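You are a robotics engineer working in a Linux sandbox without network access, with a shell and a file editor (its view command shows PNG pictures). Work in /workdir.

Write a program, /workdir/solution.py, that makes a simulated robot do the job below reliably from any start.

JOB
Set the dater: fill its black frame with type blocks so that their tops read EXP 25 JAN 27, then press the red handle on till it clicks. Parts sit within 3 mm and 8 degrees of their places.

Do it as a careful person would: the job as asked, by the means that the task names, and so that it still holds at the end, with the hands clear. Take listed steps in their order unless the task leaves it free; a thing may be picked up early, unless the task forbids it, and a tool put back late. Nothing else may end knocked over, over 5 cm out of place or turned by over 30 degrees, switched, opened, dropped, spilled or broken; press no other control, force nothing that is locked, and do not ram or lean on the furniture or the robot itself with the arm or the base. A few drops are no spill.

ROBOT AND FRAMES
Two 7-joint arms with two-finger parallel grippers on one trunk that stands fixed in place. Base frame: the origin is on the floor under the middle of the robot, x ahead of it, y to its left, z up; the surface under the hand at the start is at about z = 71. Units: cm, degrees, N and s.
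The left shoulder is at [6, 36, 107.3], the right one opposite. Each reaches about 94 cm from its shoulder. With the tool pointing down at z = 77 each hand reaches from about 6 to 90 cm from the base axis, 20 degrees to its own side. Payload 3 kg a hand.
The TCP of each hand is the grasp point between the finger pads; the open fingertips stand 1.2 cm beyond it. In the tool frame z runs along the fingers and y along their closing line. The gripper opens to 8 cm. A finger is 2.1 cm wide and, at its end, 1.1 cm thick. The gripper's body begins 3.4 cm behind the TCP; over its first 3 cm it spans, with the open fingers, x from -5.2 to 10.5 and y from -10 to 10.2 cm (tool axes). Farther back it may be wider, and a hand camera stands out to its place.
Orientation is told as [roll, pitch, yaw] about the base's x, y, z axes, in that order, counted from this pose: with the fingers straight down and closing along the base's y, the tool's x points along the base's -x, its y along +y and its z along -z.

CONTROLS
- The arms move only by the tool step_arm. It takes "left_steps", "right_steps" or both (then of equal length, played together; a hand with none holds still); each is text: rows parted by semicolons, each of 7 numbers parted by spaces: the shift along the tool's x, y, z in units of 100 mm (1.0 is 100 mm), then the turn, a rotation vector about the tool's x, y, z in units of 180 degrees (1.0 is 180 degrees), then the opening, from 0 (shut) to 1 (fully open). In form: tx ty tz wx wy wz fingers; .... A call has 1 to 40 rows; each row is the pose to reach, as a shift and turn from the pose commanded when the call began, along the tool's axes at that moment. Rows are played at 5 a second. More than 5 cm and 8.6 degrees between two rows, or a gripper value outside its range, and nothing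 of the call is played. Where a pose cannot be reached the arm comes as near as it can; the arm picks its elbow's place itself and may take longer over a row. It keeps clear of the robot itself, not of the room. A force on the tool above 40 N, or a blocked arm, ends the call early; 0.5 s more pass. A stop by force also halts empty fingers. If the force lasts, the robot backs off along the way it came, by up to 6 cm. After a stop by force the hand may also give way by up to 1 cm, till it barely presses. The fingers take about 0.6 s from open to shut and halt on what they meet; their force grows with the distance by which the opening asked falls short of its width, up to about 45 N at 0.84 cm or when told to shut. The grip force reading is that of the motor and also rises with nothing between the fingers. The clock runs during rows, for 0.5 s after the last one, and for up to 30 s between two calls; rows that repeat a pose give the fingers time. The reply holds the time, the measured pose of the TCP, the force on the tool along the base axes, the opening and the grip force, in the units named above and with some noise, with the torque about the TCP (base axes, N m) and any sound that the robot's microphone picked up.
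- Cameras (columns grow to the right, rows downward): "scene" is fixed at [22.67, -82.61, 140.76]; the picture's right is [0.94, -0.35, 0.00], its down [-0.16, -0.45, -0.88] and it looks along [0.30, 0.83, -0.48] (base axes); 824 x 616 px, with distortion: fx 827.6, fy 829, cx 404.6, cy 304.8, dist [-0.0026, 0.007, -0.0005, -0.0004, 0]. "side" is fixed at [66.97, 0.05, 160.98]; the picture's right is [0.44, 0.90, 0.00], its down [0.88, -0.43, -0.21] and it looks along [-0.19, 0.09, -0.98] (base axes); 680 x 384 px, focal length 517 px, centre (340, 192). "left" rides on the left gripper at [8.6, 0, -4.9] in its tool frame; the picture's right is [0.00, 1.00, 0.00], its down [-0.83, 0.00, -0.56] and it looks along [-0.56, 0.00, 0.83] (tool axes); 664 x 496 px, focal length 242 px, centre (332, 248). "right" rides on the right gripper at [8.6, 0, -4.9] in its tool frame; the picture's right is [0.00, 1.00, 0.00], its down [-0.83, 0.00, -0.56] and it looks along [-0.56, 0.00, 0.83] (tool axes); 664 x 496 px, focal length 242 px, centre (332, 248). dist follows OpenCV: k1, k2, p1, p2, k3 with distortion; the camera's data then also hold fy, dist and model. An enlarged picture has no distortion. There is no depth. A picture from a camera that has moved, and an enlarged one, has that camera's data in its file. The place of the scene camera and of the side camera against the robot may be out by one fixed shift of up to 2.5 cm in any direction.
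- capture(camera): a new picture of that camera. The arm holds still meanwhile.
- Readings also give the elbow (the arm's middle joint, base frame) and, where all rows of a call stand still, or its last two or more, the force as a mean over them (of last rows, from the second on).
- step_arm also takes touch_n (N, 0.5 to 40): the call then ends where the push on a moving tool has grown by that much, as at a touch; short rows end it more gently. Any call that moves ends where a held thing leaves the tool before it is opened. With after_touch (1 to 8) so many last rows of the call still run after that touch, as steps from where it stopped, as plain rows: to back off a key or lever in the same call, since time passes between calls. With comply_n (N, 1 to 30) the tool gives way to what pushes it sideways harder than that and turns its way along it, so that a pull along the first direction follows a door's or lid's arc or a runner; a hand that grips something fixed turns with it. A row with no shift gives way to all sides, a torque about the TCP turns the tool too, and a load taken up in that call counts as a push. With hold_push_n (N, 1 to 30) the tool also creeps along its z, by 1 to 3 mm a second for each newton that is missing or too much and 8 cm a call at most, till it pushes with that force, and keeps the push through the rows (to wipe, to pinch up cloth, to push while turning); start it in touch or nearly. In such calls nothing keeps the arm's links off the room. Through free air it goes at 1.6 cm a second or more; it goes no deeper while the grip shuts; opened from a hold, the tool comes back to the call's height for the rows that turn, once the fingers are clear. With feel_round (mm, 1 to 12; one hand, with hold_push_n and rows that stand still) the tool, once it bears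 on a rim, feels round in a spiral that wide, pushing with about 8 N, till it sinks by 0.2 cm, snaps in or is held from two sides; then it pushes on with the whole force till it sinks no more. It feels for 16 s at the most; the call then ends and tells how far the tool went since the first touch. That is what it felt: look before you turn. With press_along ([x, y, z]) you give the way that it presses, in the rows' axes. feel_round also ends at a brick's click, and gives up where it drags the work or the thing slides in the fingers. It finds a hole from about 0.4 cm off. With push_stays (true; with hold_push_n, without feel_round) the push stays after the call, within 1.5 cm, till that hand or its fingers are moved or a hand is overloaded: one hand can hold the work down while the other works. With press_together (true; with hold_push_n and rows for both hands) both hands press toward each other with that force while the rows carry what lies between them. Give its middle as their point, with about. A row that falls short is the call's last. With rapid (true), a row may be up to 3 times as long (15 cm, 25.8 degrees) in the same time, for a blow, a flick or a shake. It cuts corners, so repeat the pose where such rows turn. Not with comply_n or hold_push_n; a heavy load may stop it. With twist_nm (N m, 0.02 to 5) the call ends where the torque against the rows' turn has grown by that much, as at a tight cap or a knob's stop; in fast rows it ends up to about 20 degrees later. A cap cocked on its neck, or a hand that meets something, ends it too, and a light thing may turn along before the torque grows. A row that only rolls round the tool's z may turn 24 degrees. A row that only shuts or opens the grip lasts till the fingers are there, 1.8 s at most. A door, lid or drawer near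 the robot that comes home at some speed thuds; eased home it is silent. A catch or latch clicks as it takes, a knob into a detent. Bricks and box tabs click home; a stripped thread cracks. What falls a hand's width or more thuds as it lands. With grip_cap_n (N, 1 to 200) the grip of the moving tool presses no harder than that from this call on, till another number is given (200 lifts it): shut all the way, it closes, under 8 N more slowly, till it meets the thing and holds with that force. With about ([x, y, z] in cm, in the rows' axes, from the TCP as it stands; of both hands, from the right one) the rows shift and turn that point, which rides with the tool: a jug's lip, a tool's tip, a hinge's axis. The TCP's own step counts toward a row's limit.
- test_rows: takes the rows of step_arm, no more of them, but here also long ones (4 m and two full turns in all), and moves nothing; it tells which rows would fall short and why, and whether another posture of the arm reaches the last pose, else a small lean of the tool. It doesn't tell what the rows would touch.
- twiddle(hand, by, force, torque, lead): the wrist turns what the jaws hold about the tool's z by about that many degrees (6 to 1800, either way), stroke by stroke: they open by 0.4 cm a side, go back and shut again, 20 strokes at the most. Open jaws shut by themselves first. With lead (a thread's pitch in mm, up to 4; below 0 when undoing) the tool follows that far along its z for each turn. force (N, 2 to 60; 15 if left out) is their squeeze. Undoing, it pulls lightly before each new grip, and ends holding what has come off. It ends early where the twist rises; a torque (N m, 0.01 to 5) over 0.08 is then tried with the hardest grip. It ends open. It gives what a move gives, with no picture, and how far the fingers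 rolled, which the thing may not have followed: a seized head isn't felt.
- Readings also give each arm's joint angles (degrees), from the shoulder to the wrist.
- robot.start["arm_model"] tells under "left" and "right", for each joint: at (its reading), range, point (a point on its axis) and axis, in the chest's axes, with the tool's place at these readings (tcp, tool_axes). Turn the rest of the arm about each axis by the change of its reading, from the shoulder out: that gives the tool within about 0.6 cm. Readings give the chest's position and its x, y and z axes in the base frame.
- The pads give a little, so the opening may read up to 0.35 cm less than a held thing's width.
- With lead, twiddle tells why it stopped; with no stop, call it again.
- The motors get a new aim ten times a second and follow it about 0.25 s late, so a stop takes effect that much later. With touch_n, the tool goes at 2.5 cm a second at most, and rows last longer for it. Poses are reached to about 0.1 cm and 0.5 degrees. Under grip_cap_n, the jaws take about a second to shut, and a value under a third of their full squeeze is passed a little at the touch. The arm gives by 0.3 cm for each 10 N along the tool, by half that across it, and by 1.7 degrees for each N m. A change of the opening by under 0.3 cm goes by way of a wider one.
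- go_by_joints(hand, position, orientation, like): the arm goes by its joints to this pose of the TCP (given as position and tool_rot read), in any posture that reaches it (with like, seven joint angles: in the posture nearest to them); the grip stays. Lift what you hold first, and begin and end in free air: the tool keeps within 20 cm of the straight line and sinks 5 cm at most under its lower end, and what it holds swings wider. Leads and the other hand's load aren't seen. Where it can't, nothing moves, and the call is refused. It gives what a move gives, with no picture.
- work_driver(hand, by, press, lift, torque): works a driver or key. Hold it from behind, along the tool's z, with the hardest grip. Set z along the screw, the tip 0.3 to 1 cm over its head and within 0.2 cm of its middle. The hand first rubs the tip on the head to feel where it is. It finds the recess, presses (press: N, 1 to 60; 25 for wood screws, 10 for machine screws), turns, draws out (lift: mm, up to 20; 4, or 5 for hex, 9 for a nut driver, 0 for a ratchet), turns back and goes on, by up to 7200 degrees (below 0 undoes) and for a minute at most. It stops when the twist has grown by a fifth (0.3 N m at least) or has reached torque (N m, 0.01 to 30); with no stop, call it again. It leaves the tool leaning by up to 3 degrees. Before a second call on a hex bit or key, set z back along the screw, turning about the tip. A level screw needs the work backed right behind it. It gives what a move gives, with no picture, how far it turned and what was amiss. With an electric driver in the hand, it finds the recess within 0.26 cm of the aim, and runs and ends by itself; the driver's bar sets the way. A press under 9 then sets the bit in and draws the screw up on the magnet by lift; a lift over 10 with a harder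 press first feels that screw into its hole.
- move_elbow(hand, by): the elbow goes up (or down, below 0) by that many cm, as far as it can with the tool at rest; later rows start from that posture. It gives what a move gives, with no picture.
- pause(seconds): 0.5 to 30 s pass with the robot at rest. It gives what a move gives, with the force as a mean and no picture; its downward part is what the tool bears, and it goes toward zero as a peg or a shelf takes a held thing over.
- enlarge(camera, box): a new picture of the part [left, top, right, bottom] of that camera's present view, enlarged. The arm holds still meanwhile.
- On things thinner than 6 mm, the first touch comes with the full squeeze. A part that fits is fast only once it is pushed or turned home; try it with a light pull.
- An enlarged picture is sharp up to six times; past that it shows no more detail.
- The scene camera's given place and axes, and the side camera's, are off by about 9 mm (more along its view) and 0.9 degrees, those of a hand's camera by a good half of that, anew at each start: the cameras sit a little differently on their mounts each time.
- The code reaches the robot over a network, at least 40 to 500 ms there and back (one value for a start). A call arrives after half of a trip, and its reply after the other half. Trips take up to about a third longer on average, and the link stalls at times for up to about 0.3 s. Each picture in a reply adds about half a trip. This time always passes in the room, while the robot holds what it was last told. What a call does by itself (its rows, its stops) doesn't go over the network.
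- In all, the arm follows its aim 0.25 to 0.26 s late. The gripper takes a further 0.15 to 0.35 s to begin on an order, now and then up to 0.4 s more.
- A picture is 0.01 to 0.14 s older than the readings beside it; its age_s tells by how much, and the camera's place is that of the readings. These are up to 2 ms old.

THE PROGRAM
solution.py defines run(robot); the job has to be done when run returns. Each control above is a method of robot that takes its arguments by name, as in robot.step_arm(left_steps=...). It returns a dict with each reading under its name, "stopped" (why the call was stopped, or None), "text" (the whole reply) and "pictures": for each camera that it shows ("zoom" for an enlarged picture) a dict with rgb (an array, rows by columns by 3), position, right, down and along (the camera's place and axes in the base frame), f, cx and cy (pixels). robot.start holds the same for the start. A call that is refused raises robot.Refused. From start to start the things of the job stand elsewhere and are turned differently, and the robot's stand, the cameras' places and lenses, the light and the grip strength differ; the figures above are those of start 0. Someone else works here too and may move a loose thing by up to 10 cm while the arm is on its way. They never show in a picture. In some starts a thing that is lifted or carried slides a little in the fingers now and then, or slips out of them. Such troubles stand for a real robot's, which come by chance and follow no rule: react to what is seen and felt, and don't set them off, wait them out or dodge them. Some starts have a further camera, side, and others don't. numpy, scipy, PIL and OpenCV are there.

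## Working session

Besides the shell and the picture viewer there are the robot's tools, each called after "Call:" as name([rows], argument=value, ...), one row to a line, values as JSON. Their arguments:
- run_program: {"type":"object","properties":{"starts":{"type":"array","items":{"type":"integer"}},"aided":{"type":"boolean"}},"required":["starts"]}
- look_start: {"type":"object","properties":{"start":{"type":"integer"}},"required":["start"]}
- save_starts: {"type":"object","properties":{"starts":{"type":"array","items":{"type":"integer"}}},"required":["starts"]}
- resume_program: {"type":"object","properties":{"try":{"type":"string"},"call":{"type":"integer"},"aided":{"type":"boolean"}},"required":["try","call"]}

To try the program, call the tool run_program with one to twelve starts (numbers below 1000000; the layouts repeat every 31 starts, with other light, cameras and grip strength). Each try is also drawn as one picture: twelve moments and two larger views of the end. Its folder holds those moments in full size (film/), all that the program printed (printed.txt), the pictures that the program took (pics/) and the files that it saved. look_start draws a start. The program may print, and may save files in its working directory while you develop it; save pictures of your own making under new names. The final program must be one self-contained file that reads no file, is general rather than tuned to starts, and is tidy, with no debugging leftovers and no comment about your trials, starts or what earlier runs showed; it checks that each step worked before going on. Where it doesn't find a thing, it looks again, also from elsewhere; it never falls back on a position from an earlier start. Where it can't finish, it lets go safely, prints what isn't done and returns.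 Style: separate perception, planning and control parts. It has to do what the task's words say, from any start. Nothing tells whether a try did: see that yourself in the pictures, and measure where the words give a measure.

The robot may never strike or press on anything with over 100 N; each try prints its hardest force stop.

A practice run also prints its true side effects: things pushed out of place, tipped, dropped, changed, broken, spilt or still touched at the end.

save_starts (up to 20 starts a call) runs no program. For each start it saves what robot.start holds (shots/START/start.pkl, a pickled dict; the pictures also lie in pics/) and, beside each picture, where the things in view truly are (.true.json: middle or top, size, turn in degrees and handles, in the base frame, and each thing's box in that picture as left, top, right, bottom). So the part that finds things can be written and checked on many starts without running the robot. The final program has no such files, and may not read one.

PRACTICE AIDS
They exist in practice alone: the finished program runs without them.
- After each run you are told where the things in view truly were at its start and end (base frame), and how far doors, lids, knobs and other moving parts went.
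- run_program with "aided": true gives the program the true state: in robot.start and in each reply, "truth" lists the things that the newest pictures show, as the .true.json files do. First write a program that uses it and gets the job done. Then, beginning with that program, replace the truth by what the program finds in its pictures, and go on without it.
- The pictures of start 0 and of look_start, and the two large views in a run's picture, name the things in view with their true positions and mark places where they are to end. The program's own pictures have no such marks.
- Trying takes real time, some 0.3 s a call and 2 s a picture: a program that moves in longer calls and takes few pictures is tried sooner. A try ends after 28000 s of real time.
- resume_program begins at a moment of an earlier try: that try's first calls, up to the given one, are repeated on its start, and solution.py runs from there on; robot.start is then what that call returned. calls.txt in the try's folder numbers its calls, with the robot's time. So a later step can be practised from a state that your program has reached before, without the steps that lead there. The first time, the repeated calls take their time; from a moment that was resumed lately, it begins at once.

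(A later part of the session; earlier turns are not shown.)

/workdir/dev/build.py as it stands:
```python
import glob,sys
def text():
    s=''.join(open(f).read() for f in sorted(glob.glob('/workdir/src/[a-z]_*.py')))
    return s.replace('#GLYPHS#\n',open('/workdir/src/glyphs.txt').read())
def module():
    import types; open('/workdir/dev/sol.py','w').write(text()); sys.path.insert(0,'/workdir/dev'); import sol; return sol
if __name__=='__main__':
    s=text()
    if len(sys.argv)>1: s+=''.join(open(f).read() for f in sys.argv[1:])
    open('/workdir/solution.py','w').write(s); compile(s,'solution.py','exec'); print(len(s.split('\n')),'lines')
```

```bash
cd /workdir; cat src/f_plan.py
```

```text
# ======================================================================================
# Planning
# ======================================================================================

HAND_LENGTH, WRIST_OFFSET, ARM_SPAN, WRIST_PLAY = 20.7, 8.8, 71.9, 150.0
CAMERA_PLACE = np.array([8.6, 0.0, -4.9])
FINGER_TIP, PAD_MIDDLE, PAD_HALF = 1.2, 0.3, 0.9
STEEP_LEAN, MAX_LEAN, TIP_CLEARANCE = 43.0, 62.0, 0.16
LOW_CLUTTER, TALL_CLUTTER = 1.9, 4.0  # likely and possible heights where the table isn't bare
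NEVER, SHUNNED = 1000.0, 30.0  # costs


def lattice(*axes):
    return np.array(list(product(*axes)), float)


FINGER_POINTS = np.vstack([
    lattice(np.linspace(-1.05, 1.05, 5), np.linspace(0, thickness, 4), [z])
    for z, thickness in ((FINGER_TIP, 1.3), (0.3, 1.4), (-0.6, 1.5), (-1.5, 2.1), (-2.3, 2.6))])
BODY_POINTS = np.vstack([
    lattice(np.linspace(-3.1, 3.1, 6), np.linspace(-10.25, 10.25, 17), [-3.45]),
    lattice([-3.1, 3.1], np.linspace(-10.25, 10.25, 17), [-4.8, -6.2, -7.6, -9.0]),
    lattice([-5.3, -4.2], [-1.4, 0, 1.4], [-4.6, -6.0, -7.4]),
    lattice([9.8], [-1.4, 0, 1.4], [-5.1]),
    lattice([7.7, 11.1], [-1.4, 0, 1.4], [-6.5]),
    lattice([-4.6, 8.8], [-2.6, 0, 2.6], [-10.3, -12.0])])


def gripper_points(opening):
    finger = FINGER_POINTS + [0, opening / 2, 0]
    return np.vstack([finger, finger * [1, -1, 1], BODY_POINTS])


@dataclass(eq=False)
class Reach:
    """Which tool poses an arm can take. The methods take a pose or a stack of them."""

    shoulder: np.ndarray
    middle_roll: float  # the wrist's roll in the middle of its range

    def stretch_and_roll(self, tools):
        axis, back = tools[..., :3, 2], -tools[..., :3, 0]
        line = tools[..., :3, 3] - HAND_LENGTH * axis - self.shoulder
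        along = np.sum(line * axis, axis=-1)
        across = line - along[..., None] * axis
        stretch = np.hypot(along, np.linalg.norm(across, axis=-1) - WRIST_OFFSET)
        roll = np.arctan2(np.sum(np.cross(back, across) * axis, -1), np.sum(back * across, -1))
        return stretch, wrap(np.degrees(roll) - self.middle_roll)

    def roll(self, tools):
        return self.stretch_and_roll(tools)[1]

    def wrist_sags(self, tools):
        """Whether the tool points so far outward that the wrist may sink to its level."""
        aside = wrap(heading(tools[..., :3, 2]) - heading(tools[..., :3, 3] - self.shoulder))
        return (lean_of(tools) > STEEP_LEAN) & (np.abs(aside) < 44)

    def cost(self, tools):
        stretch, roll = self.stretch_and_roll(tools)
        spare, play = ARM_SPAN - stretch, WRIST_PLAY - np.abs(roll)
        return (0.6 * np.clip(2.0 - spare, 0, 2) + 0.04 * np.clip(25 - play, 0, 25)
                + NEVER * ((spare < 0.25) | (play < 0) | self.wrist_sags(tools)))

    def unwound(self, tool):
        """Yaw and lean of the tool, the yaw counted the way the wrist can turn."""
        yaw, lean = yaw_and_lean(tool[:3, :3] @ TOOL_DOWN)
        near = heading(tool[:3, 3] - self.shoulder) + self.middle_roll + self.roll(tool)
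        return near + wrap(yaw - near), lean

    def line(self, start, goal, step):
        """Poses from start to goal, at most a step and 8 degrees apart."""
        (yaw, lean), (end_yaw, end_lean) = self.unwound(start), self.unwound(goal)
        angle = abs(end_yaw - yaw) + np.linalg.norm(end_lean - lean)
        count = int(np.ceil(max(distance(start, goal) / step, angle / min(8, 4 * step), 1)))
        return [tool_pose(start[:3, 3] + t * (goal[:3, 3] - start[:3, 3]),
                          yaw + t * (end_yaw - yaw), lean + t * (end_lean - lean))
                for t in np.arange(1, count + 1) / count]

    def route(self, start, goal, points, floor, step):
        """Poses that go up, over and towards the goal, with the points above the floor."""
        top = raised(start, points, floor)
        rise = self.line(start, top, min(step, 2.0)) if distance(start, top) > 0.1 else []
        over = self.line(top, raised(goal, points, floor), step)
        return rise + [raised(pose, points, floor) for pose in over]


def raised(tool, points, floor):
    """The pose, lifted as far as it takes to have these points of the tool over the floor."""
    return shifted(tool, UP * max(0.0, floor - place_points(tool, points)[:, 2].min()))


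def approach(tool, points, floor):
    """The pose over the floor from which the fingers come down on both sides of a part."""
    way = UP - tool[2, 1] * tool[:3, 1]
    return shifted(tool, way / way[2] * distance(raised(tool, points, floor), tool))


def camera_at(place, rot):
    """The pose of the tool, turned that way, that has its camera at a place."""
    return make_pose(rot, place - rot @ CAMERA_PLACE)


def lean_of(tools):
    return 180 - tilt_of(tools)


class Obstacles:
    """Height maps of everything on the table but one part."""

    CELL = 0.1
    MARGINS = ((0.1, NEVER), (0.3, 2.5), (0.6, 0.7))  # each with the cost of not keeping it

    def __init__(self, scene, without=None):
        self.table = scene.table
        self.corner = np.array(WORK_MIDDLE) - WORK_REACH
        size = int(2 * WORK_REACH / self.CELL) + 1
        rest = slab(REST_SIZE) - UP * FRAME_SIZE[2]
        solids = [place_points(scene.frame, corners) for corners in (slab(FRAME_SIZE), rest)]
        solids += [place_points(part.pose, corners) for part in scene.parts
                   if part is not without for corners in part.solids()]
        self.heights = heights = np.full((size, size), scene.table, np.float32)
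        for corners in sorted(solids, key=lambda each: each[:, 2].max()):
            cv2.fillConvexPoly(heights, self.footprint(corners), float(corners[:, 2].max()))
        self.maps = [cv2.dilate(heights, self.disc(margin)) + margin for margin, _ in self.MARGINS]

        clutter = cv2.resize(np.uint8(~scene.bare), (size, size), interpolation=cv2.INTER_NEAREST)
        if without is not None:
            cv2.fillConvexPoly(clutter, self.footprint(place_points(without.pose,
                                                                    without.corners())), 0)
        self.clutter = cv2.morphologyEx(clutter, cv2.MORPH_OPEN, self.disc(0.6)) > 0
        self.room = self.CELL * ndimage.distance_transform_edt(
            ~self.clutter & (heights < scene.table + 0.1))

    def disc(self, radius):
        return cv2.getStructuringElement(cv2.MORPH_ELLIPSE, (2 * round(radius / self.CELL) + 1,) * 2)

    def footprint(self, corners):
        return cv2.convexHull(np.int32(np.round((corners[:, :2] - self.corner) / self.CELL)))

    def cells(self, points):
        index = np.int32((points[..., :2] - self.corner) / self.CELL + 0.5)
        index = np.clip(index, 0, len(self.clutter) - 1)
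        return index[..., 1], index[..., 0]

    def cost(self, tools, openings):
        """How close the open gripper comes to things, for each pose of a stack."""
        costs = np.zeros(len(tools))
        for opening in np.unique(openings):
            chosen = openings == opening
            points = (gripper_points(opening) @ tools[chosen, :3, :3].transpose(0, 2, 1)
                      + tools[chosen, None, :3, 3])
            cells, z = self.cells(points), points[..., 2]
            over = np.where(self.clutter[cells], z - self.table, np.inf)
            lowest, body = over.min(axis=1), over[:, -len(BODY_POINTS):].min(axis=1)
            costs[chosen] = (2.0 * (lowest < LOW_CLUTTER - 0.02)
                             + 12.0 * np.clip(LOW_CLUTTER - 0.7 - lowest, 0, None)
                             + 2.0 * np.clip(TALL_CLUTTER - body, 0, None))
            for heights, (_, cost) in zip(self.maps, self.MARGINS):
                costs[chosen] += cost * np.any(z < heights[cells], axis=1)
        return costs


@dataclass
class Grasps:
    """Tool poses in a part's axes, each with the width gripped, an opening and costs."""

    tools: np.ndarray
    holds: np.ndarray  # the same, once the pads have turned the part square to them
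    widths: np.ndarray
    openings: np.ndarray
    costs: np.ndarray
    fitting_costs: np.ndarray  # added when the part is to go straight into its seat


def lowest_grip(rot, up, height):
    """How far over a lying block's middle the TCP is when the fingertips just clear the table."""
    return TIP_CLEARANCE - (FINGER_POINTS @ rot.T @ up).min() - height / 2


def side_grasps(width):
    """Grips on two opposite sides of a block, with the tool swung about its closing line."""
    pad = lattice(np.linspace(-0.8, 0.8, 9), [0], PAD_MIDDLE + np.linspace(-0.8, 0.8, 9))
    for quarter, swing in product(range(4), range(-180, 180, 5)):
        side, gripped = (BLOCK_DEPTH, width) if quarter % 2 else (width, BLOCK_DEPTH)
        rot = turn((0, swing, 0)) @ TOOL_DOWN
        upright, way = abs(swing) < 25, np.sign(swing)
        offsets = np.arange(-2, 3) * 0.3
        if not upright:
            offsets = np.r_[offsets, way * (lowest_grip(rot, (way, 0, 0), side) + offsets[2:4])]
        depths = (0.4, 0.15, -0.2, -0.5, -0.8, -1.1, -1.5) if abs(swing) < 115 else (
            -0.5, -0.8, -1.1, -1.5, -1.8, -2.1)
        for x, z in product(offsets, depths):
            spots = pad @ rot.T + (x, 0, z)
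            touch = spots[(np.abs(spots[:, 0]) < side / 2) & (np.abs(spots[:, 2] + 1.1) < 1.1)]
            area = len(touch) / len(pad) * (2 * PAD_HALF) ** 2
            if area < 1.1 or (upright and z < -0.3):
                continue
            cost = 1.2 * max(0, 2.0 - area) + 0.8 * abs(touch[:, 0].mean())
            cost += 3.0 * x * x * upright + 0.8 * (z > 0) + 2.0 * (z > 0.3)
            fitting = 6.0 * (quarter % 2) + 6.0 * (swing != 0) + 0.1 * abs(swing)
            fitting += 3.0 * (swing < -5) + NEVER * (abs(swing) > 20 or z < -0.3)
            askew = swing % 10 == 0 and abs(swing) <= 50 and x * swing <= 0 and -0.6 < z < 0.3
            hold = level_pose((0, 0, 0), 90 * quarter) @ make_pose(rot, (x, 0, z))
            for twist in (0, 15, -15, 30, -30, 42, -42) if askew else (0,):
                tool = level_pose((0, 0, 0), twist) @ hold
                span = np.abs(direction(twist)[:2]) @ (gripped, side)
                for slack, extra in ((1.2, 0.0), (0.6, 1.0)):
                    yield (tool, hold, gripped, round(span + slack, 1),
                           cost + extra + 0.15 * abs(twist), fitting + NEVER * (twist != 0))


def end_grasps(width):
    """Grips on the top and the type of a block that lies on its side."""
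    for quarter, yaw, swing in product(range(4), (90, -90), (-30, -15, 0, 15, 30)):
        lying = turn(UP * 90 * quarter) @ turn((0, 90, 0))
        rot, up = lying @ turn(UP * yaw) @ turn((0, swing, 0)) @ TOOL_DOWN, lying[:, 2]
        height = max(0.3, lowest_grip(rot, up, BLOCK_DEPTH if quarter % 2 else width))
        tool = make_pose(rot, up * height - UP * BLOCK_HEIGHT / 2)
        for slack, extra in ((1.2, 2.0), (0.6, 3.0)):
            yield tool, tool, BLOCK_HEIGHT, BLOCK_HEIGHT + slack, extra, NEVER


def handle_grasps():
    """Grips on the round knob; best with the fingers closing along the handle."""
    for yaw, swing in product(range(0, 360, 15), range(-45, 50, 5)):
        rot = turn(UP * yaw) @ turn((0, swing, 0)) @ TOOL_DOWN
        tool = make_pose(rot, UP * (KNOB_HEIGHT - 1.1) - rot[:, 2] * PAD_MIDDLE)
        askew = abs(yaw % 180 - 90)
        fitting = 0.04 * askew + 0.15 * abs(swing) + NEVER * (askew > 45 or abs(swing) > 35)
        for slack, extra in ((1.8, 0.0), (0.8, 1.0)):
            yield tool, tool, 2 * KNOB_RADIUS, 2 * KNOB_RADIUS + slack, extra, fitting


@lru_cache(None)
def grasps_of(name):
    width = block_width(name)
    rows = handle_grasps() if name == HANDLE else [*side_grasps(width), *end_grasps(width)]
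    return Grasps(*map(np.array, zip(*rows)))


@lru_cache(None)
def resting_costs(name, up):
    """The cost of each grasp for a part that is to be put down with this axis of it upward."""
    grasps = grasps_of(name)
    vertical = np.array(up) @ grasps.holds[:, :3]
    lowest = ((vertical[:, :3] @ gripper_points(4.0).T).min(axis=1) + vertical[:, 3]
              - (Part(name, None).corners() @ up).min())
    too_flat = -vertical[:, 2] < np.cos(np.radians(MAX_LEAN))
    return grasps.costs + 1.0 * (lowest < 0.3) + NEVER * (too_flat | (lowest < 0.12))


@dataclass
class Transfer:
    """One step for a part: into its seat, or to a place on the table from which it gets there.

    grasp and hold are the tool's pose in the part's axes before and after the fingers shut.
    With no width to grip, the part is dragged under the fingertips.
    """

    cost: float
    reach: Reach
    grasp: np.ndarray
    hold: np.ndarray
    width: float
    opening: float
    goal: np.ndarray
    final: bool


class Planner:
    """Finds ways to get one part into its seat, the best first."""

    STOPOVER, QUARTER_TURN = 7.0, 14.0  # costs

    def __init__(self, scene, part, seat, fitter, helper, shunned=()):
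        self.scene, self.part, self.seat = scene, part, seat
        self.fitter, self.helper, self.shunned = fitter, helper, shunned
        self.obstacles = Obstacles(scene, without=part)
        self.grasps = grasps_of(part.name)
        ends = (0, 180) if part.name == HANDLE else (0,)
        self.seats = [seat @ level_pose((0, 0, 0), yaw) for yaw in ends]
        self.seat_costs = [self.cost_in_seat(each) for each in self.seats]

    def cost_at(self, reach, tools, openings, costs):
        """Adds to the costs what it takes to hold these tool poses."""
        lean = lean_of(tools)
        costs = costs + reach.cost(tools) + 0.04 * lean + NEVER * (lean > MAX_LEAN)
        for tool in self.shunned:
            costs += SHUNNED * ((np.linalg.norm((tools - tool)[:, :3, 3], axis=1) < 5)
                                & (np.linalg.norm((tools - tool)[:, :3, :3], axis=(1, 2)) < 0.4))
        fine = costs < NEVER
        costs[fine] += self.obstacles.cost(tools[fine], openings[fine])
        return costs

    def crowding(self, seat):
        """For each grasp, the cost of the shut fingers coming down near the next block's top."""
        tools = self.grasps.tools
        x, _, z = (tools[:, :3, :3] @ FINGER_POINTS.T + tools[:, :3, 3:]).transpose(1, 0, 2)
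        gap = np.full(len(tools), np.inf)
        for other in self.scene.parts:
            if other is not self.part and distance(other.pose, seat) < 3.5:
                away = (np.linalg.inv(seat) @ other.pose)[0, 3]
                extent = np.where(z < 0.2, np.sign(away) * x, -np.inf).max(axis=1)
                gap = np.minimum(gap, abs(away) - block_width(other.name) / 2 - extent)
        return 14 * np.clip(0.25 - gap, 0, None) + NEVER * (gap < -0.12)

    def cost_in_seat(self, seat):
        tools = seat @ self.grasps.tools
        costs = self.grasps.fitting_costs + self.fitter.cost(tools) + self.crowding(seat)
        tips = (tools[:, 2, :3] @ FINGER_POINTS.T).min(axis=1) + tools[:, 2, 3]
        tools[:, 2, 3] += np.clip(self.scene.frame[2, 3] + 0.7 - tips, 0, None)
        return self.cost_at(self.fitter, tools, self.grasps.widths + 0.8, costs)

    def transfer(self, cost, reach, index, goal, final):
        grasps = self.grasps
        return Transfer(cost, reach, grasps.tools[index], grasps.holds[index], grasps.widths[index],
                        grasps.openings[index], goal, final)

    def direct(self, pose):
        """Transfers from this pose straight into the seat."""
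        found = []
        for seat, seat_costs in zip(self.seats, self.seat_costs):
            fit = np.flatnonzero(seat_costs < NEVER)
            costs = self.cost_at(self.fitter, pose @ self.grasps.tools[fit],
                                 self.grasps.openings[fit], (self.grasps.costs + seat_costs)[fit])
            found += [self.transfer(cost, self.fitter, index, seat, True)
                      for index, cost in zip(fit, costs) if cost < NEVER]
        return sorted(found, key=lambda each: each.cost)

    def resting_poses(self, rot, source):
        """Free places on the table for the part, lying that way up, and their costs."""
        turns = np.array([level_pose((0, 0, 0), yaw) @ make_pose(rot) for yaw in range(0, 360, 20)])
        spots = plane_grid(WORK_MIDDLE, WORK_REACH - 5, 1.5, self.scene.table).reshape(-1, 3)
        away = np.linalg.norm(spots[:, :2] - self.fitter.shoulder[:2], axis=1)
        room = self.obstacles.room[self.obstacles.cells(spots)]
        costs = (0.04 * np.linalg.norm(spots - source, axis=1) + 0.8 * np.clip(4.5 - room, 0, None)
                 + 0.04 * np.linalg.norm(spots - self.seat[:3, 3], axis=1)
                 + 0.15 * np.clip(away - 72, 0, None) + NEVER * (room < 2.2))
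        roomy = np.argsort(costs + np.clip(12 - room, 0, None))[:150:5]
        best = [i for i in np.union1d(np.argsort(costs)[:80], roomy) if costs[i] < NEVER]
        poses = np.tile(turns, (len(best), 1, 1))
        poses[:, :3, 3] = np.repeat(spots[best], len(turns), axis=0)
        poses[:, 2, 3] -= (self.part.corners() @ rot[2]).min()
        outline = np.vstack([t * self.part.corners() for t in (0.3, 0.6, 1.0)])
        points = outline @ poses[:, :3, :3].transpose(0, 2, 1) + poses[:, None, :3, 3]
        gap = self.obstacles.room[self.obstacles.cells(points)].min(axis=1, initial=np.inf)
        costs = np.repeat(costs[best], len(turns)) + 1.5 * np.clip(1.5 - gap, 0, None)
        return poses[gap > 0.6], costs[gap > 0.6]

    def place_aside(self, reach, hold, opening):
        """The tool pose in which to put the held part down on a free place, or None."""
        pose = self.part.pose
        rests, costs = self.resting_poses(nearest_way_up(pose), pose[:3, 3])
        costs += 0.3 * (3 - np.sum(rests[:, :3, :3] * pose[:3, :3], axis=(1, 2)))
        costs = self.cost_at(reach, rests @ hold, np.full(len(rests), opening), costs)
        return rests[costs.argmin()] @ hold if np.any(costs < NEVER) else None

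    def pick_costs(self, reach, pose, rot):
        """The cost of each grasp at this pose, if the part is to be put down that way up."""
        costs = resting_costs(self.part.name, tuple(rot[2])) + 2.5 * (reach is self.helper)
        fine = costs < NEVER
        costs[fine] = self.cost_at(reach, pose @ self.grasps.tools[fine],
                                   self.grasps.openings[fine], costs[fine])
        return costs

    def by_stopover(self, rot):
        """Transfers onto the table, that way up, to places from which there is a way on."""
        pose = self.part.pose
        rests, rest_costs = self.resting_poses(rot, pose[:3, 3])
        rest_costs += 0.15 * (3 - np.sum(rests[:, :3, :3] * pose[:3, :3], axis=(1, 2)))
        options = []
        for reach in (self.fitter, self.helper):
            costs = self.pick_costs(reach, pose, rot)
            kinds = {}
            for i in np.argsort(costs)[:np.count_nonzero(costs < NEVER)]:
                kinds.setdefault(tuple(np.round(self.grasps.tools[i, :3, :3], 2).ravel()), i)
            for i in list(kinds.values())[:8]:
                totals = self.cost_at(reach, rests @ self.grasps.holds[i],
                                      np.full(len(rests), self.grasps.openings[i]),
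                                      rest_costs + costs[i] + self.STOPOVER)
                options += [self.transfer(totals[j], reach, i, rests[j], False)
                            for j in np.argsort(totals)[:150] if totals[j] < NEVER]
        found, onward_costs = [], {}
        for option in sorted(options, key=lambda each: each.cost):
            key = option.goal.tobytes()
            if key not in onward_costs and len(onward_costs) < (80 if rot is STANDING else 30):
                onward_costs[key] = self.onward_cost(option.goal)
            option.cost += onward_costs.get(key, NEVER)
            found += [option] if option.cost < NEVER else []
        return found

    def onward_cost(self, pose):
        """The cost of getting the part from this pose into its seat; a guess unless it stands."""
        if quarter_turns(pose) == 0:
            return min([each.cost for each in self.direct(pose)], default=NEVER)
        return quarter_turns(pose) * self.QUARTER_TURN + min(
            self.pick_costs(reach, pose, rot).min()
            for reach, rot in product((self.fitter, self.helper), next_ways_up(pose)))

    def drag_ways(self):
        """Shifts over the table that take the part to where there is more room, with costs."""
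        obstacles, corners = self.obstacles, place_points(self.part.pose, self.part.corners())
        middle = corners.mean(axis=0)
        outline = np.vstack([middle + t * (corners - middle) for t in (0.3, 0.6, 0.9)])
        shifts = np.array([length * direction(yaw) for yaw in range(0, 360, 15)
                           for length in (2, 4, 6.5, 9)])
        steps = np.linspace(0.1, 1, 12)[:, None, None, None] * shifts[:, None]
        swept, ends = obstacles.cells(outline + steps), obstacles.cells(middle + shifts)
        costs = (0.2 * np.linalg.norm(shifts, axis=1) + 20 * obstacles.clutter[swept].mean((0, 2))
                 + np.clip(4.0 - obstacles.room[ends], 0, None) + NEVER * (obstacles.room[ends] < 1)
                 + NEVER * (obstacles.heights[swept] > corners[:, 2].min() + 0.3).any((0, 2)))
        return [(shifts[i], costs[i]) for i in np.argsort(costs)[:25] if costs[i] < NEVER]

    def cost_of_taking(self, pose):
        return self.pick_costs(self.fitter, pose, nearest_way_up(pose)).min()

    def by_dragging(self):
        """Transfers that pull a hemmed-in part, under the fingertips, to where it can be taken."""
        pose, found = self.part.pose, []
        body = place_points(pose, self.part.solids()[0])
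        tip = (*body.mean(axis=0)[:2], place_points(pose, self.part.corners())[:, 2].max())
        tools = np.array([tool_pose(tip + UP * FINGER_TIP, yaw) for yaw in range(0, 360, 15)])
        for shift, cost in self.drag_ways():
            goal = shifted(pose, shift)
            costs = np.full(len(tools), cost + self.cost_of_taking(goal))
            for share in (0, 0.5, 1):
                costs = self.cost_at(self.fitter, make_pose(position=share * shift) @ tools,
                                     np.zeros(len(tools)), costs)
            grasp = np.linalg.inv(pose) @ tools[costs.argmin()]
            found.append(Transfer(costs.min(), self.fitter, grasp, grasp, 0, 0, goal, False))
        return found

    def transfers(self):
        """Into the seat; else to a free place, turned more upright or as it is; else dragged."""
        pose, found = self.part.pose, self.direct(self.part.pose)
        if not found or found[0].cost > self.STOPOVER:
            for rot in next_ways_up(pose):
                found += self.by_stopover(rot)
        usual = quarter_turns(pose) * self.QUARTER_TURN + 2 * self.STOPOVER
        if quarter_turns(pose) and all(each.cost > usual for each in found):
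            found += self.by_stopover(nearest_way_up(pose))
        if self.part.name != HANDLE and all(each.cost > usual + self.STOPOVER for each in found):
            worth = min(self.cost_of_taking(pose) - self.STOPOVER, NEVER) if found else NEVER
            found = [each for each in self.by_dragging() if each.cost < worth] or found
        return sorted(found, key=lambda each: each.cost)


def next_ways_up(pose):
    return LYING if quarter_turns(pose) == 2 else [STANDING]


def viewpoints(reach, target, floor, near, slant, span, avoid=(), facing=None):
    """Tool poses from which the camera sees a point, the best first.

    The tool should be turned much as in the pose near. The camera should look from about
    that far off the vertical (slant) and that far away (span), not along a direction to
    avoid, and onto a face that looks the given way.
    """
    trials = lattice(range(0, 360, 15), (-20, 0, 15, 30, 42), (-18, 0, 18), (0, 12, 22, 32, 42),
                     (span, 1.3 * span, 1.7 * span, 2.3 * span))
    yaw, pitch, roll, off_axis, away = trials.T
    rots = Rotation.from_euler("ZYX", np.c_[yaw, -pitch, roll], degrees=True).as_matrix() @ TOOL_DOWN
    sight = np.c_[-np.sin(np.radians(off_axis)), 0 * away, np.cos(np.radians(off_axis))]
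    rays = np.einsum("nij,nj->ni", rots, sight)
    tools = np.tile(np.eye(4), (len(rots), 1, 1))
    tools[:, :3, :3] = rots
    tools[:, :3, 3] = target - rays * away[:, None] - rots @ CAMERA_PLACE
    lowest = (rots[:, 2] @ gripper_points(5.0).T).min(axis=1) + tools[:, 2, 3]
    turned = np.abs(reach.roll(tools) - reach.roll(near))
    costs = (reach.cost(tools) + NEVER * (lowest < floor) + 5 * (away / span - 1) + 0.01 * turned
             + 0.12 * np.abs(np.degrees(np.arccos(np.minimum(-rays[:, 2], 1))) - slant)
             + 0.06 * lean_of(tools))
    if facing is not None:
        oblique = np.degrees(np.arccos(np.clip(-rays @ facing, -1, 1)))
        costs += 0.3 * np.clip(np.abs(oblique - 38) - 15, 0, None)
    for ray in avoid:
        costs += 12 * np.exp(-np.sum((rays - ray) ** 2, axis=1) / 0.55 ** 2)
    return [tools[i] for i in np.argsort(costs)[:40:4] if costs[i] < NEVER]
```

```bash
cd /workdir; cat src/h_lookout.py src/i_job.py
```

```text
# ======================================================================================
# Looking about
# ======================================================================================

# Camera places (x, y) and yaws from which the table in front of the robot is taken in.
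STATIONS = ((38, 0, 0), (60, 16, 0), (58, -4, -25))
MORE_STATIONS = ((62, 30, -80), (52, -22, 50), (74, 6, -150), (40, 22, 0), (44, -22, -20))
STATION_HEIGHT, HIGH_FLOOR = 32.0, 20.0  # over the table
TILES = lattice((0.328, 0.672), (0.193, 0.455))

# Yaws against the arm, leans of the tool and distances for calibrating a camera.
CALIBRATION_POSES = ((80, (15, 0, 0), 17), (0, (0, -20, 0), 22),
                     (-90, (-15, 10, 0), 17), (-170, (0, -10, 0), 20))
CALIBRATED = 0.08


class Lookout:
    """Takes the cameras to where they see things, and keeps the scene up to date."""

    def __init__(self, scene, arms):
        self.scene, self.arms = scene, arms
        self.arm = arms[0]  # the one at work; the other one is parked

    def take(self, arm, target):
        """Makes this the arm at work, high above the target, with its camera calibrated."""
        if arm is not self.arm:
            self.arm.travel(self.arm.parking, self.scene.table + HIGH_FLOOR)
            self.arm = arm
            place = (arm.parking[:3, 3] + 2 * target) / 3
            arm.travel(tool_pose(place, 0), self.scene.table + HIGH_FLOOR)
        if np.isinf(arm.mount.doubt):
            self.calibrate([])

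    def stations(self, stations):
        """Takes the camera to one station after the other, as far as they are in reach."""
        for x, y, yaw in stations:
            place = (x, y * self.arm.sign, self.scene.table + STATION_HEIGHT)
            rot = tool_pose(place, yaw * self.arm.sign)[:3, :3]
            with suppress(Setback):
                self.arm.travel(camera_at(place, rot), self.scene.table + HIGH_FLOOR)
                yield

    def read_tiles(self):
        """The labels in the whole view, picture by picture."""
        return [read_labels(self.arm.enlarged(tile * self.arm.lens.size, 0.385)) for tile in TILES]

    def first_survey(self):
        """Calibrates the camera and finds the table, the frame and the parts."""
        scene, (arm, other) = self.scene, self.arms
        other.travel(other.parking, scene.table + HIGH_FLOOR)
        views, pictures = [], []
        for stations in (STATIONS, MORE_STATIONS):
            for _ in self.stations(stations):
                views.append(arm.picture())
                pictures += self.read_tiles()
            if len({each.text for sightings in pictures for each in sightings}) > 3:
                break
        for sightings in pictures:
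            scene.note_blocks(sightings)
        scene.parts = self.calibrate([each for sightings in pictures for each in sightings])
        self.find_frame(views)
        for sightings in pictures:
            scene.note_blocks(sightings)
        for view in views[::-1]:
            if scene.note_handle(view, WORK_MIDDLE, WORK_REACH - 10):
                break
        scene.note_bare_table(views)

    def calibrate(self, sightings):
        """Looks at groups of blocks from all sides till the camera's place is known."""
        arm, scene = self.arm, self.scene
        places = np.reshape([part.pose[:3, 3] for part in scene.parts if part.name != HANDLE],
                            (-1, 3))
        close = np.linalg.norm(places[:, None] - places, axis=-1) < 8
        away = np.linalg.norm((places - arm.reach.shoulder)[:, :2], axis=1)
        merits = close.sum(axis=1) - 0.15 * np.abs(away - 58)
        for _ in range(min(len(places), 3)):
            group = close[merits.argmax()]
            merits[group] -= 2
            target = places[group].mean(axis=0)
            for tool in calibration_views(arm, target):
                with suppress(Setback):
                    arm.travel(tool, scene.floor() + 2)
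                    sightings = sightings + read_labels(arm.close_up(target, 19))
            blocks = calibrate(arm.mount, sightings)
            if arm.mount.doubt < CALIBRATED:
                return blocks
        if arm.mount.doubt > 3 * CALIBRATED:
            raise Unfinished("too few type blocks were seen to calibrate the camera")
        return blocks

    def map_table(self):
        """Sees anew where the table is bare and where the handle stands."""
        views = [self.arm.picture() for _ in self.stations(STATIONS)]
        for handle in self.scene.named(HANDLE):
            any(self.scene.note_handle(view, handle.pose[:3, 3], 12) for view in views[::-1])
        self.scene.note_bare_table(views)

    def find_frame(self, views):
        """Spots the frame in these or in further pictures, and measures it from above."""
        for stations in ((), STATIONS, MORE_STATIONS):
            views = views + [self.arm.picture() for _ in self.stations(stations)]
            spots = [spot_frame(view, WORK_MIDDLE, WORK_REACH - 10, self.scene.table)
                     for view in views]
            score, pose = max(spots, key=lambda spot: spot[0], default=(0, None))
            if score > 0.45 and self.measure_frame(pose):
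                return
            views = []
        raise Unfinished("the frame was not found")

    def measure_frame(self, guess):
        arm, scene = self.arm, self.scene
        place = guess[:3, 3] + UP * 18.5
        yaws = heading(guess[:3, 0]) + np.array([90, -90, 60, -60, 120, -120])
        tools = [camera_at(place, tool_pose(place, yaw)[:3, :3]) for yaw in yaws]
        for tool in sorted(tools, key=lambda each: arm.reach.cost(each) > 1):
            with suppress(Setback):
                arm.travel(tool, scene.floor())
                pose = measure_frame(arm.close_up(guess[:3, 3], 24), guess[:3, 3], scene.table)
                if pose is not None:
                    scene.note_frame(pose)
                    return True
        return False

    def go_to_see(self, target, floor, **wishes):
        """Takes the camera to where it sees a point; returns the direction it sees it in."""
        for tool in viewpoints(self.arm.reach, target, floor, self.arm.pose, **wishes):
            with suppress(Setback):
                self.arm.travel(tool, floor)
                break
        return unit(target - self.arm.camera_place())

    def glance(self, part):
        """Tells whether the part is seen, from here, about where it was."""
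        place = part.pose[:3, 3]
        if part.name == HANDLE:
            return self.scene.note_handle(self.arm.close_up(place, 24), place, 3)
        view = self.arm.close_up(place, 12)
        if quarter_turns(part.pose) == 2:
            return self.scene.follow_upturned(view, part)
        return part in self.scene.note_blocks(read_labels(view))

    def inspect(self, part):
        """Takes a close look at a part, from up to three sides; forgets it if it is gone."""
        rays, lying = [], quarter_turns(part.pose) == 1
        for _ in range(3):
            rays.append(self.go_to_see(part.pose[:3, 3], self.scene.floor() + 1, avoid=rays,
                                       slant=50 if lying else 35,
                                       span=20 if part.name == HANDLE else 15,
                                       facing=part.pose[:3, 2] if lying else UP))
            if self.glance(part):
                return True
        self.scene.forget(part)
        return False

    def confirm(self, part):
        return self.glance(part) or self.inspect(part)

    def search(self, name, last_place):
        """Looks for a part from all sides, first where it last was, then further off."""
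        scene, known = self.scene, len(self.scene.named(name))
        for place in scene.search_places(last_place):
            rays, views = [], []
            for _ in range(5):
                rays.append(self.go_to_see(place, scene.table + 11, avoid=rays, slant=45, span=22))
                if name == HANDLE:
                    scene.note_handle(self.arm.picture(), place, 16)
                else:
                    views.append(self.arm.close_up(place, 30))
                    scene.note_blocks(read_labels(views[-1]))
                if len(scene.named(name)) > known:
                    return
            scene.note_upturned(views, name)
            if len(scene.named(name)) > known:
                return
        raise Unfinished(f"{describe(name)} was not found")

    def check_hold(self):
        """Measures how the part sits in the fingers, if the camera can tell."""
        arm, name, expected = self.arm, self.arm.hold.part.name, self.arm.held_pose()
        if name == HANDLE:
            pose, agreed = fit_handle(arm.close_up(expected[:3, 3], 22), expected, HELD_LEEWAY)
            pose = pose if agreed > HANDLE_AGREES else None
        else:
            pose = held_label_pose(arm.close_up(expected[:3, 3], 6.5), name, expected, arm.pose)
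        if pose is not None:
            arm.hold.pose = np.linalg.inv(arm.pose) @ pose

    def read_row(self):
        """Looks at every block in the frame anew; tells whether they read as they should."""
        scene, middle = self.scene, self.scene.frame[:3, 3]
        blocks = [scene.seated(pocket) for pocket in range(len(POCKETS))]
        self.go_to_see(middle, scene.floor() + 1, slant=30, span=18)
        seen = scene.note_blocks(read_labels(self.arm.close_up(middle, 19)))
        for pocket, block in enumerate(blocks):
            if block and not (block in seen and scene.seated(pocket)):
                self.inspect(block)
        return all(scene.seated(pocket) for pocket in range(len(POCKETS)))


def describe(name):
    return "the handle" if name == HANDLE else f"the {name} block"


def calibration_views(arm, target):
    azimuth = heading(target - arm.reach.shoulder)
    for yaw, lean, away in CALIBRATION_POSES:
        rot = tool_pose(target, azimuth + yaw * arm.sign)[:3, :3] @ turn(lean)
        tool = camera_at(target - away * rot @ unit(np.array([-0.4, 0, 0.9])), rot)
        if arm.reach.cost(tool) < NEVER:
            yield tool

# ======================================================================================
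# The job
# ======================================================================================

FILLING_ORDER = (1, 2, 4, 5, 0, 3)
TRIES = 14
HOVER = 3.4  # over its seat, where a part is lined up
ENTERED = 0.75  # over its seat, from where a block slides home by itself


class Job:
    def __init__(self, robot):
        self.scene = Scene()
        self.arms = [Arm(robot, "left"), Arm(robot, "right")]
        self.lookout = Lookout(self.scene, self.arms)
        self.fitter, self.helper = self.arms
        self.shunned = []  # tool poses that did not work
        self.clicked = False

    @property
    def arm(self):
        return self.lookout.arm

    def do(self):
        self.lookout.first_survey()
        self.fitter, self.helper = sorted(
            self.arms, key=lambda arm: np.linalg.norm(arm.reach.shoulder - self.scene.frame[:3, 3]))
        for _ in range(3):
            for pocket in FILLING_ORDER:
                self.bring(pocket)
            if self.lookout.read_row():
                self.bring(None)
                return
        raise Unfinished("the blocks do not stay in their places")

    def is_home(self, pocket):
        return self.scene.seated(pocket) is not None and (pocket is not None or self.clicked)

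    def bring(self, pocket):
        """Gets the right part into a seat, trying anew after every setback."""
        name, last_place, trouble = name_for(pocket), None, "it does not stay in its place"
        self.shunned = []
        for _ in range(TRIES):
            if self.is_home(pocket):
                return
            part = self.scene.loose(pocket)
            try:
                if part is None:
                    self.lookout.search(name, last_place)
                else:
                    last_place = part.pose[:3, 3]
                    self.move(part, pocket)
            except Dropped as setback:
                last_place, trouble = self.arm.pose[:3, 3], setback
                self.lookout.search(name, last_place)
            except Setback as setback:
                last_place, trouble = self.arm.pose[:3, 3], setback
                self.free_hand()
                self.arm.unwind(self.scene.table + HIGH_FLOOR)
                self.lookout.map_table()
        if not self.is_home(pocket):
            raise Unfinished(f"{describe(name)} could not be fitted: {trouble}")

    def planner(self, part, pocket):
        return Planner(self.scene, part, self.scene.seat(pocket), self.fitter.reach,
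                       self.helper.reach, self.shunned)

    def plan(self, part, pocket):
        """The best transfer for this part; the table is looked over before it is relied on."""
        found = self.planner(part, pocket).transfers()
        if not (found and found[0].final):
            self.lookout.map_table()
            found = self.planner(part, pocket).transfers()
        if not found:
            raise Unfinished(f"there is no way to get hold of {describe(part.name)}")
        return found[0]

    def move(self, part, pocket):
        """One step that brings the part into its seat or nearer to that."""
        if not self.lookout.inspect(part) or self.is_home(pocket):
            return
        transfer = self.plan(part, pocket)
        arm = self.fitter if transfer.reach is self.fitter.reach else self.helper
        self.lookout.take(arm, part.pose[:3, 3])
        if not self.reach_for(part, transfer):
            return
        if transfer.width == 0:
            self.drag(part, transfer.goal)
        else:
            self.pick(part, transfer)
            if transfer.final:
                self.fit(transfer.goal, pocket)
            else:
                self.put_down(transfer.goal @ transfer.hold)
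        arm.rise(self.scene.floor())
        self.lookout.confirm(part)
        self.lookout.take(self.fitter, part.pose[:3, 3])

    def reach_for(self, part, transfer):
        """Brings the fingers to the part, unless it is no longer where it was planned for."""
        arm, scene, planned = self.arm, self.scene, part.pose
        self.shunned.append(planned @ transfer.grasp)
        arm.travel(planned @ transfer.grasp, scene.floor(), transfer.opening)
        if not (self.lookout.confirm(part) and is_near(part.pose, planned, 0.6, 8)):
            self.shunned.pop()
            return False
        tool = part.pose @ transfer.grasp
        arm.travel(approach(tool, arm.points(), scene.floor()), scene.floor())
        if not arm.lower(tool, 0.25):
            raise Setback("the fingers met something on their way down")
        return True

    def pick(self, part, transfer):
        self.arm.grip(part, transfer.hold, transfer.width)
        self.shunned.pop()
        self.scene.forget(part)

    def drag(self, part, goal):
        self.arm.drag((goal - part.pose)[:3, 3] * (1, 1, 0))
        part.pose, part.resolution = goal, 0.0

    def carry(self, tool):
        self.arm.travel(tool, self.scene.floor(self.arm.hold.part))

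    def let_go(self):
        self.scene.parts.append(self.arm.release())

    def fit(self, seat, pocket):
        """Sets the held part into its seat and lets go of it."""
        arm, scene = self.arm, self.scene
        offset = np.linalg.inv(scene.frame) @ seat
        for attempt in range(3):
            if attempt == 1 and not self.lookout.measure_frame(scene.frame):
                self.lookout.find_frame([])
            seat = scene.frame @ offset
            hover = shifted(seat @ np.linalg.inv(arm.hold.pose), UP * HOVER)
            self.carry(hover)
            arm.lower(hover, 0.25)
            self.lookout.check_hold()
            tool = seat @ np.linalg.inv(arm.hold.pose)
            if scene.frame[2, 3] - place_points(tool, gripper_points(arm.gap))[:, 2].min() > ENTERED:
                raise Setback("the part sits too deep in the fingers")
            arm.glide(shifted(tool, UP * HOVER))
            arm.lower(shifted(tool, -0.4 * UP), 0.4 + (0.2 if pocket is None else ENTERED))
            if self.press_handle(seat) if pocket is None else self.sink_block(seat):
                self.let_go()
                return
        raise Setback("it does not go in")

    def height_over(self, seat):
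        return self.arm.held_pose()[2, 3] - seat[2, 3]

    def sink_block(self, seat):
        """Presses on the block, then feels for the pocket, if need be; tells whether it is in."""
        for way in ({}, {"feel_round": 3}):
            if self.height_over(seat) > ENTERED:
                self.arm.press(7, **way)
        self.lookout.check_hold()
        return is_near(self.arm.held_pose(), seat, ENTERED + 0.1, 8)

    def press_handle(self, seat):
        """Presses the handle till it clicks; tells whether it is on."""
        arm = self.arm
        if not arm.clicked and self.height_over(seat) > 0.3:
            arm.press(8, feel_round=3)
        if not arm.clicked and self.height_over(seat) < 0.7:
            arm.press(22)
        self.clicked = arm.clicked or abs(self.height_over(seat)) < 0.2
        return self.clicked

    def put_down(self, tool):
        """Sets the held part down on the table and lets go of it."""
        arm = self.arm
        self.shunned.append(tool)
        self.carry(tool)
        self.lookout.check_hold()
        rest = laid_flat(arm.hold.part, tool @ arm.hold.pose, self.scene.table)
        tool = rest @ np.linalg.inv(arm.hold.pose)
        self.carry(tool)
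        if not arm.lower(shifted(tool, -0.6 * UP), 1.1):
            self.scene.note_clutter(arm.pose[:3, 3])
            raise Setback("the place on the table is not free")
        self.shunned.pop()
        self.let_go()

    def free_hand(self):
        """Puts down what the hand holds, on a free place if it can, and lifts it clear."""
        arm = self.arm
        for last_try in (False, False, True):
            if arm.hold is None:
                break
            arm.hold.part.pose = arm.held_pose()
            tool = self.planner(arm.hold.part, None).place_aside(
                arm.reach, np.linalg.inv(arm.hold.pose), arm.gap + 1.0)
            with suppress(Setback, Dropped):
                if tool is None or last_try:
                    arm.lower(shifted(arm.aim, UP * (self.scene.table - arm.aim[2, 3])), 0, False)
                    self.let_go()
                else:
                    self.put_down(tool)
        arm.rise(self.scene.floor())

    def withdraw(self):
        self.free_hand()
        self.arm.rise(self.scene.table + HIGH_FLOOR)

    def left_undone(self):
        empty = [text for pocket, (text, _) in enumerate(POCKETS)
                 if self.scene.frame is None or not self.scene.seated(pocket)]
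        return [f"setting the {text} block" for text in empty] + ["pressing the handle on"]


def run(robot):
    job = Job(robot)
    try:
        job.do()
        print("The dater reads EXP 25 JAN 27 and its handle is on.")
    except (Unfinished, Setback, robot.Refused) as reason:
        print(f"Stopped because {reason}. Not done: {', '.join(job.left_undone())}.")
    job.withdraw()
```

```bash
cd /workdir; cat src/e_scene.py; python3 dev/build.py dev/hooks.py
```

```text
# ---- What is known of the scene ------------------------------------------------------

WORK_MIDDLE, WORK_REACH, FLOOR_CELL = (65.0, 0.0), 45.0, 0.25
CLOSE_LOOK = 25.0  # pixels to the cm
HEADROOM = 1.0


def calibrate(mount, sightings):
    """Finds how the camera sits from blocks seen in several poses; returns those blocks."""
    groups = []
    for sighting in sorted(sightings, key=lambda each: -each.resolution):
        pose = label_pose(sighting)
        for part, members in groups:
            if part.name == sighting.text and distance(part.pose, pose) < 2.5:
                members.append(sighting)
                break
        else:
            groups.append((Part(sighting.text, pose, sighting.resolution), [sighting]))
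    groups = [(part, members) for part, members in groups
              if any(angle_between(each.view.told, members[0].view.told) > 15 for each in members)]

    def residuals(values):
        mount.error = small_pose(values[:6])
        misses = [values[:6] / 0.6]
        for (part, members), six in zip(groups, values[6:].reshape(-1, 6)):
            pose = part.pose @ small_pose(six)
            misses.extend(each.residuals(pose) for each in members)
        return np.concatenate(misses)

    values = np.zeros(6 + 6 * len(groups))
    for loss, scale in (("soft_l1", 10.0), ("cauchy", 2.5)):
        fit = least_squares(residuals, values, loss=loss, f_scale=scale, x_scale="jac", max_nfev=40)
        values = fit.x
    mount.error = small_pose(values[:6])
    mount.doubt = np.sqrt(np.diag(np.linalg.pinv(fit.jac.T @ fit.jac))[:3].sum())
    for (part, _), six in zip(groups, values[6:].reshape(-1, 6)):
        part.pose = part.pose @ small_pose(six)
    return [part for part, _ in groups]


class Scene:
    """The table, the frame and the parts that are not in a hand, as they were last seen."""

    def __init__(self):
        self.table = TABLE_GUESS
        self.frame = None
        self.parts = []
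        self.bare = np.zeros(self.floor_grid().shape[:2], bool)

    def floor_grid(self):
        return plane_grid(WORK_MIDDLE, WORK_REACH, FLOOR_CELL, self.table)

    def named(self, name):
        return [part for part in self.parts if part.name == name]

    def forget(self, part):
        self.parts = [other for other in self.parts if other is not part]

    def note_frame(self, pose):
        """Takes in the frame's pose; the first one also tells the table's height."""
        if self.frame is None:
            self.table, self.frame = pose[2, 3] - FRAME_TOP, pose
        self.frame = same_way_round(pose, self.frame)

    def block_pose(self, sighting):
        """The pose of a sighted block, made surer by the heights at which blocks rest."""
        pose = label_pose(sighting)
        pixel = sighting.view.project(pose[:3, 3])
        flat = laid_flat(Part(sighting.text, pose), pose, self.table)
        if is_near(flat, pose, 0.2, 2.5):
            pose, height = flat, flat[2, 3]
        elif tilt_of(pose) < 30 and sighting.resolution < CLOSE_LOOK:
            height = self.table + np.clip(pose[2, 3] - self.table, BLOCK_HEIGHT, BLOCK_HEIGHT + 0.6)
        else:
            return pose
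        return make_pose(pose[:3, :3], sighting.view.on_plane(pixel, height))

    def note_blocks(self, sightings):
        """Takes in the sightings of one picture and returns the blocks they belong to."""
        seen = []
        for sighting in sightings:
            pose = self.block_pose(sighting)
            alike = [block for block in self.named(sighting.text)
                     if block not in seen and distance(block.pose, pose) < 2.5]
            block = min(alike, key=lambda each: distance(each.pose, pose), default=None)
            if block is None:
                block = Part(sighting.text, pose)
                self.parts.append(block)
            if sighting.resolution > min(0.7 * block.resolution, CLOSE_LOOK):
                block.pose, block.resolution = pose, sighting.resolution
            seen.append(block)
        return seen

    def note_upturned(self, views, text):
        """Takes in a block that two of the views show standing on its top."""
        spots = [(view, pose) for view in views for pose in upturned_blocks(view, text, self.table)]
        foot, found = UP * BLOCK_HEIGHT, []
        for (view_a, a), (view_b, b) in combinations(spots, 2):
            if distance(view_a.pose, view_b.pose) > 8:
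                place, miss = crossing(view_a.pose[:3, 3], a[:3, 3] + foot,
                                       view_b.pose[:3, 3], b[:3, 3] + foot)
                if miss < 0.3 and -0.3 < (place - foot)[2] - self.table < FRAME_TOP + 0.3:
                    found.append((miss, make_pose(a[:3, :3], place - foot)))
        if found:
            pose = min(found, key=lambda each: each[0])[1]
            self.parts.append(Part(text, pose))

    def follow_upturned(self, view, block):
        """Corrects the pose of an upturned block; tells whether the view shows it."""
        for pose in upturned_blocks(view, block.name, block.pose[2, 3]):
            if distance(pose, block.pose) < 2.0:
                block.pose = same_way_round(pose, block.pose)
                return True
        return False

    def note_handle(self, view, middle, reach):
        """Takes in the handle if the picture shows it that near to a place; tells whether."""
        heights = self.table + HANDLE_SIZE[2], self.seat(None)[2, 3]
        pose = find_handle(view, middle, reach, heights)
        if pose is not None:
            if not self.named(HANDLE):
                self.parts.append(Part(HANDLE, pose))
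            handle, = self.named(HANDLE)
            handle.pose = same_way_round(pose, handle.pose)
        return pose is not None

    def note_bare_table(self, views):
        grid = self.floor_grid()
        seeds = np.zeros_like(self.bare)
        for pose in [part.pose for part in self.parts] + [self.frame]:
            seeds |= np.linalg.norm(grid[..., :2] - pose[:2, 3], axis=-1) < 6
        self.bare = np.zeros_like(seeds)
        for view in views:
            self.bare |= bare_table(view, grid, seeds)

    def note_clutter(self, place):
        self.bare &= np.linalg.norm((self.floor_grid() - place)[..., :2], axis=-1) > 3

    def seat(self, pocket):
        """The pose that the block of this pocket is to end in; with no pocket, the handle."""
        if pocket is None:
            return self.frame @ make_pose(position=(0, 0, SEATED_HANDLE))
        return self.frame @ make_pose(position=(POCKETS[pocket][1], 0, SEATED_BLOCK))

    def seated(self, pocket):
        """The right part for this seat, if it sits in it."""
        seat = self.seat(pocket)
        for part in self.named(name_for(pocket)):
            pose = same_way_round(part.pose, seat) if pocket is None else part.pose
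            if is_near(pose, seat, 0.28, 6):
                return part
        return None

    def loose(self, pocket):
        """The nearest part that belongs in this seat and is not in a seat yet."""
        placed = [self.seated(each) for each in range(len(POCKETS))]
        return min((part for part in self.named(name_for(pocket)) if part not in placed),
                   key=lambda part: distance(part.pose, self.seat(pocket)), default=None)

    def floor(self, held=None):
        """The height that a hand, and what it holds, travels above."""
        tops = [place_points(part.pose, part.corners())[:, 2].max() for part in self.parts]
        if held is None or held.name != HANDLE:
            tops.append(self.table + HANDLE_SIZE[2] + KNOB_HEIGHT)
        return max(tops + [self.table + FRAME_TOP + SEATED_BLOCK]) + HEADROOM

    def search_places(self, first):
        """Places among the things of the job, in the order in which to search them."""
        things = np.array([pose[:3, 3] for pose in [self.frame] + [p.pose for p in self.parts]])
        first = np.r_[(things.mean(axis=0) if first is None else first)[:2], self.table + 2]
        places = plane_grid(first, 52, 13, self.table + 2).reshape(-1, 3)
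        places = [place for place in places if np.allclose(place, first)
                  or np.linalg.norm(things - place, axis=1).min() < 15]
        return sorted(places, key=lambda place: np.linalg.norm(place - first))
2101 lines
```

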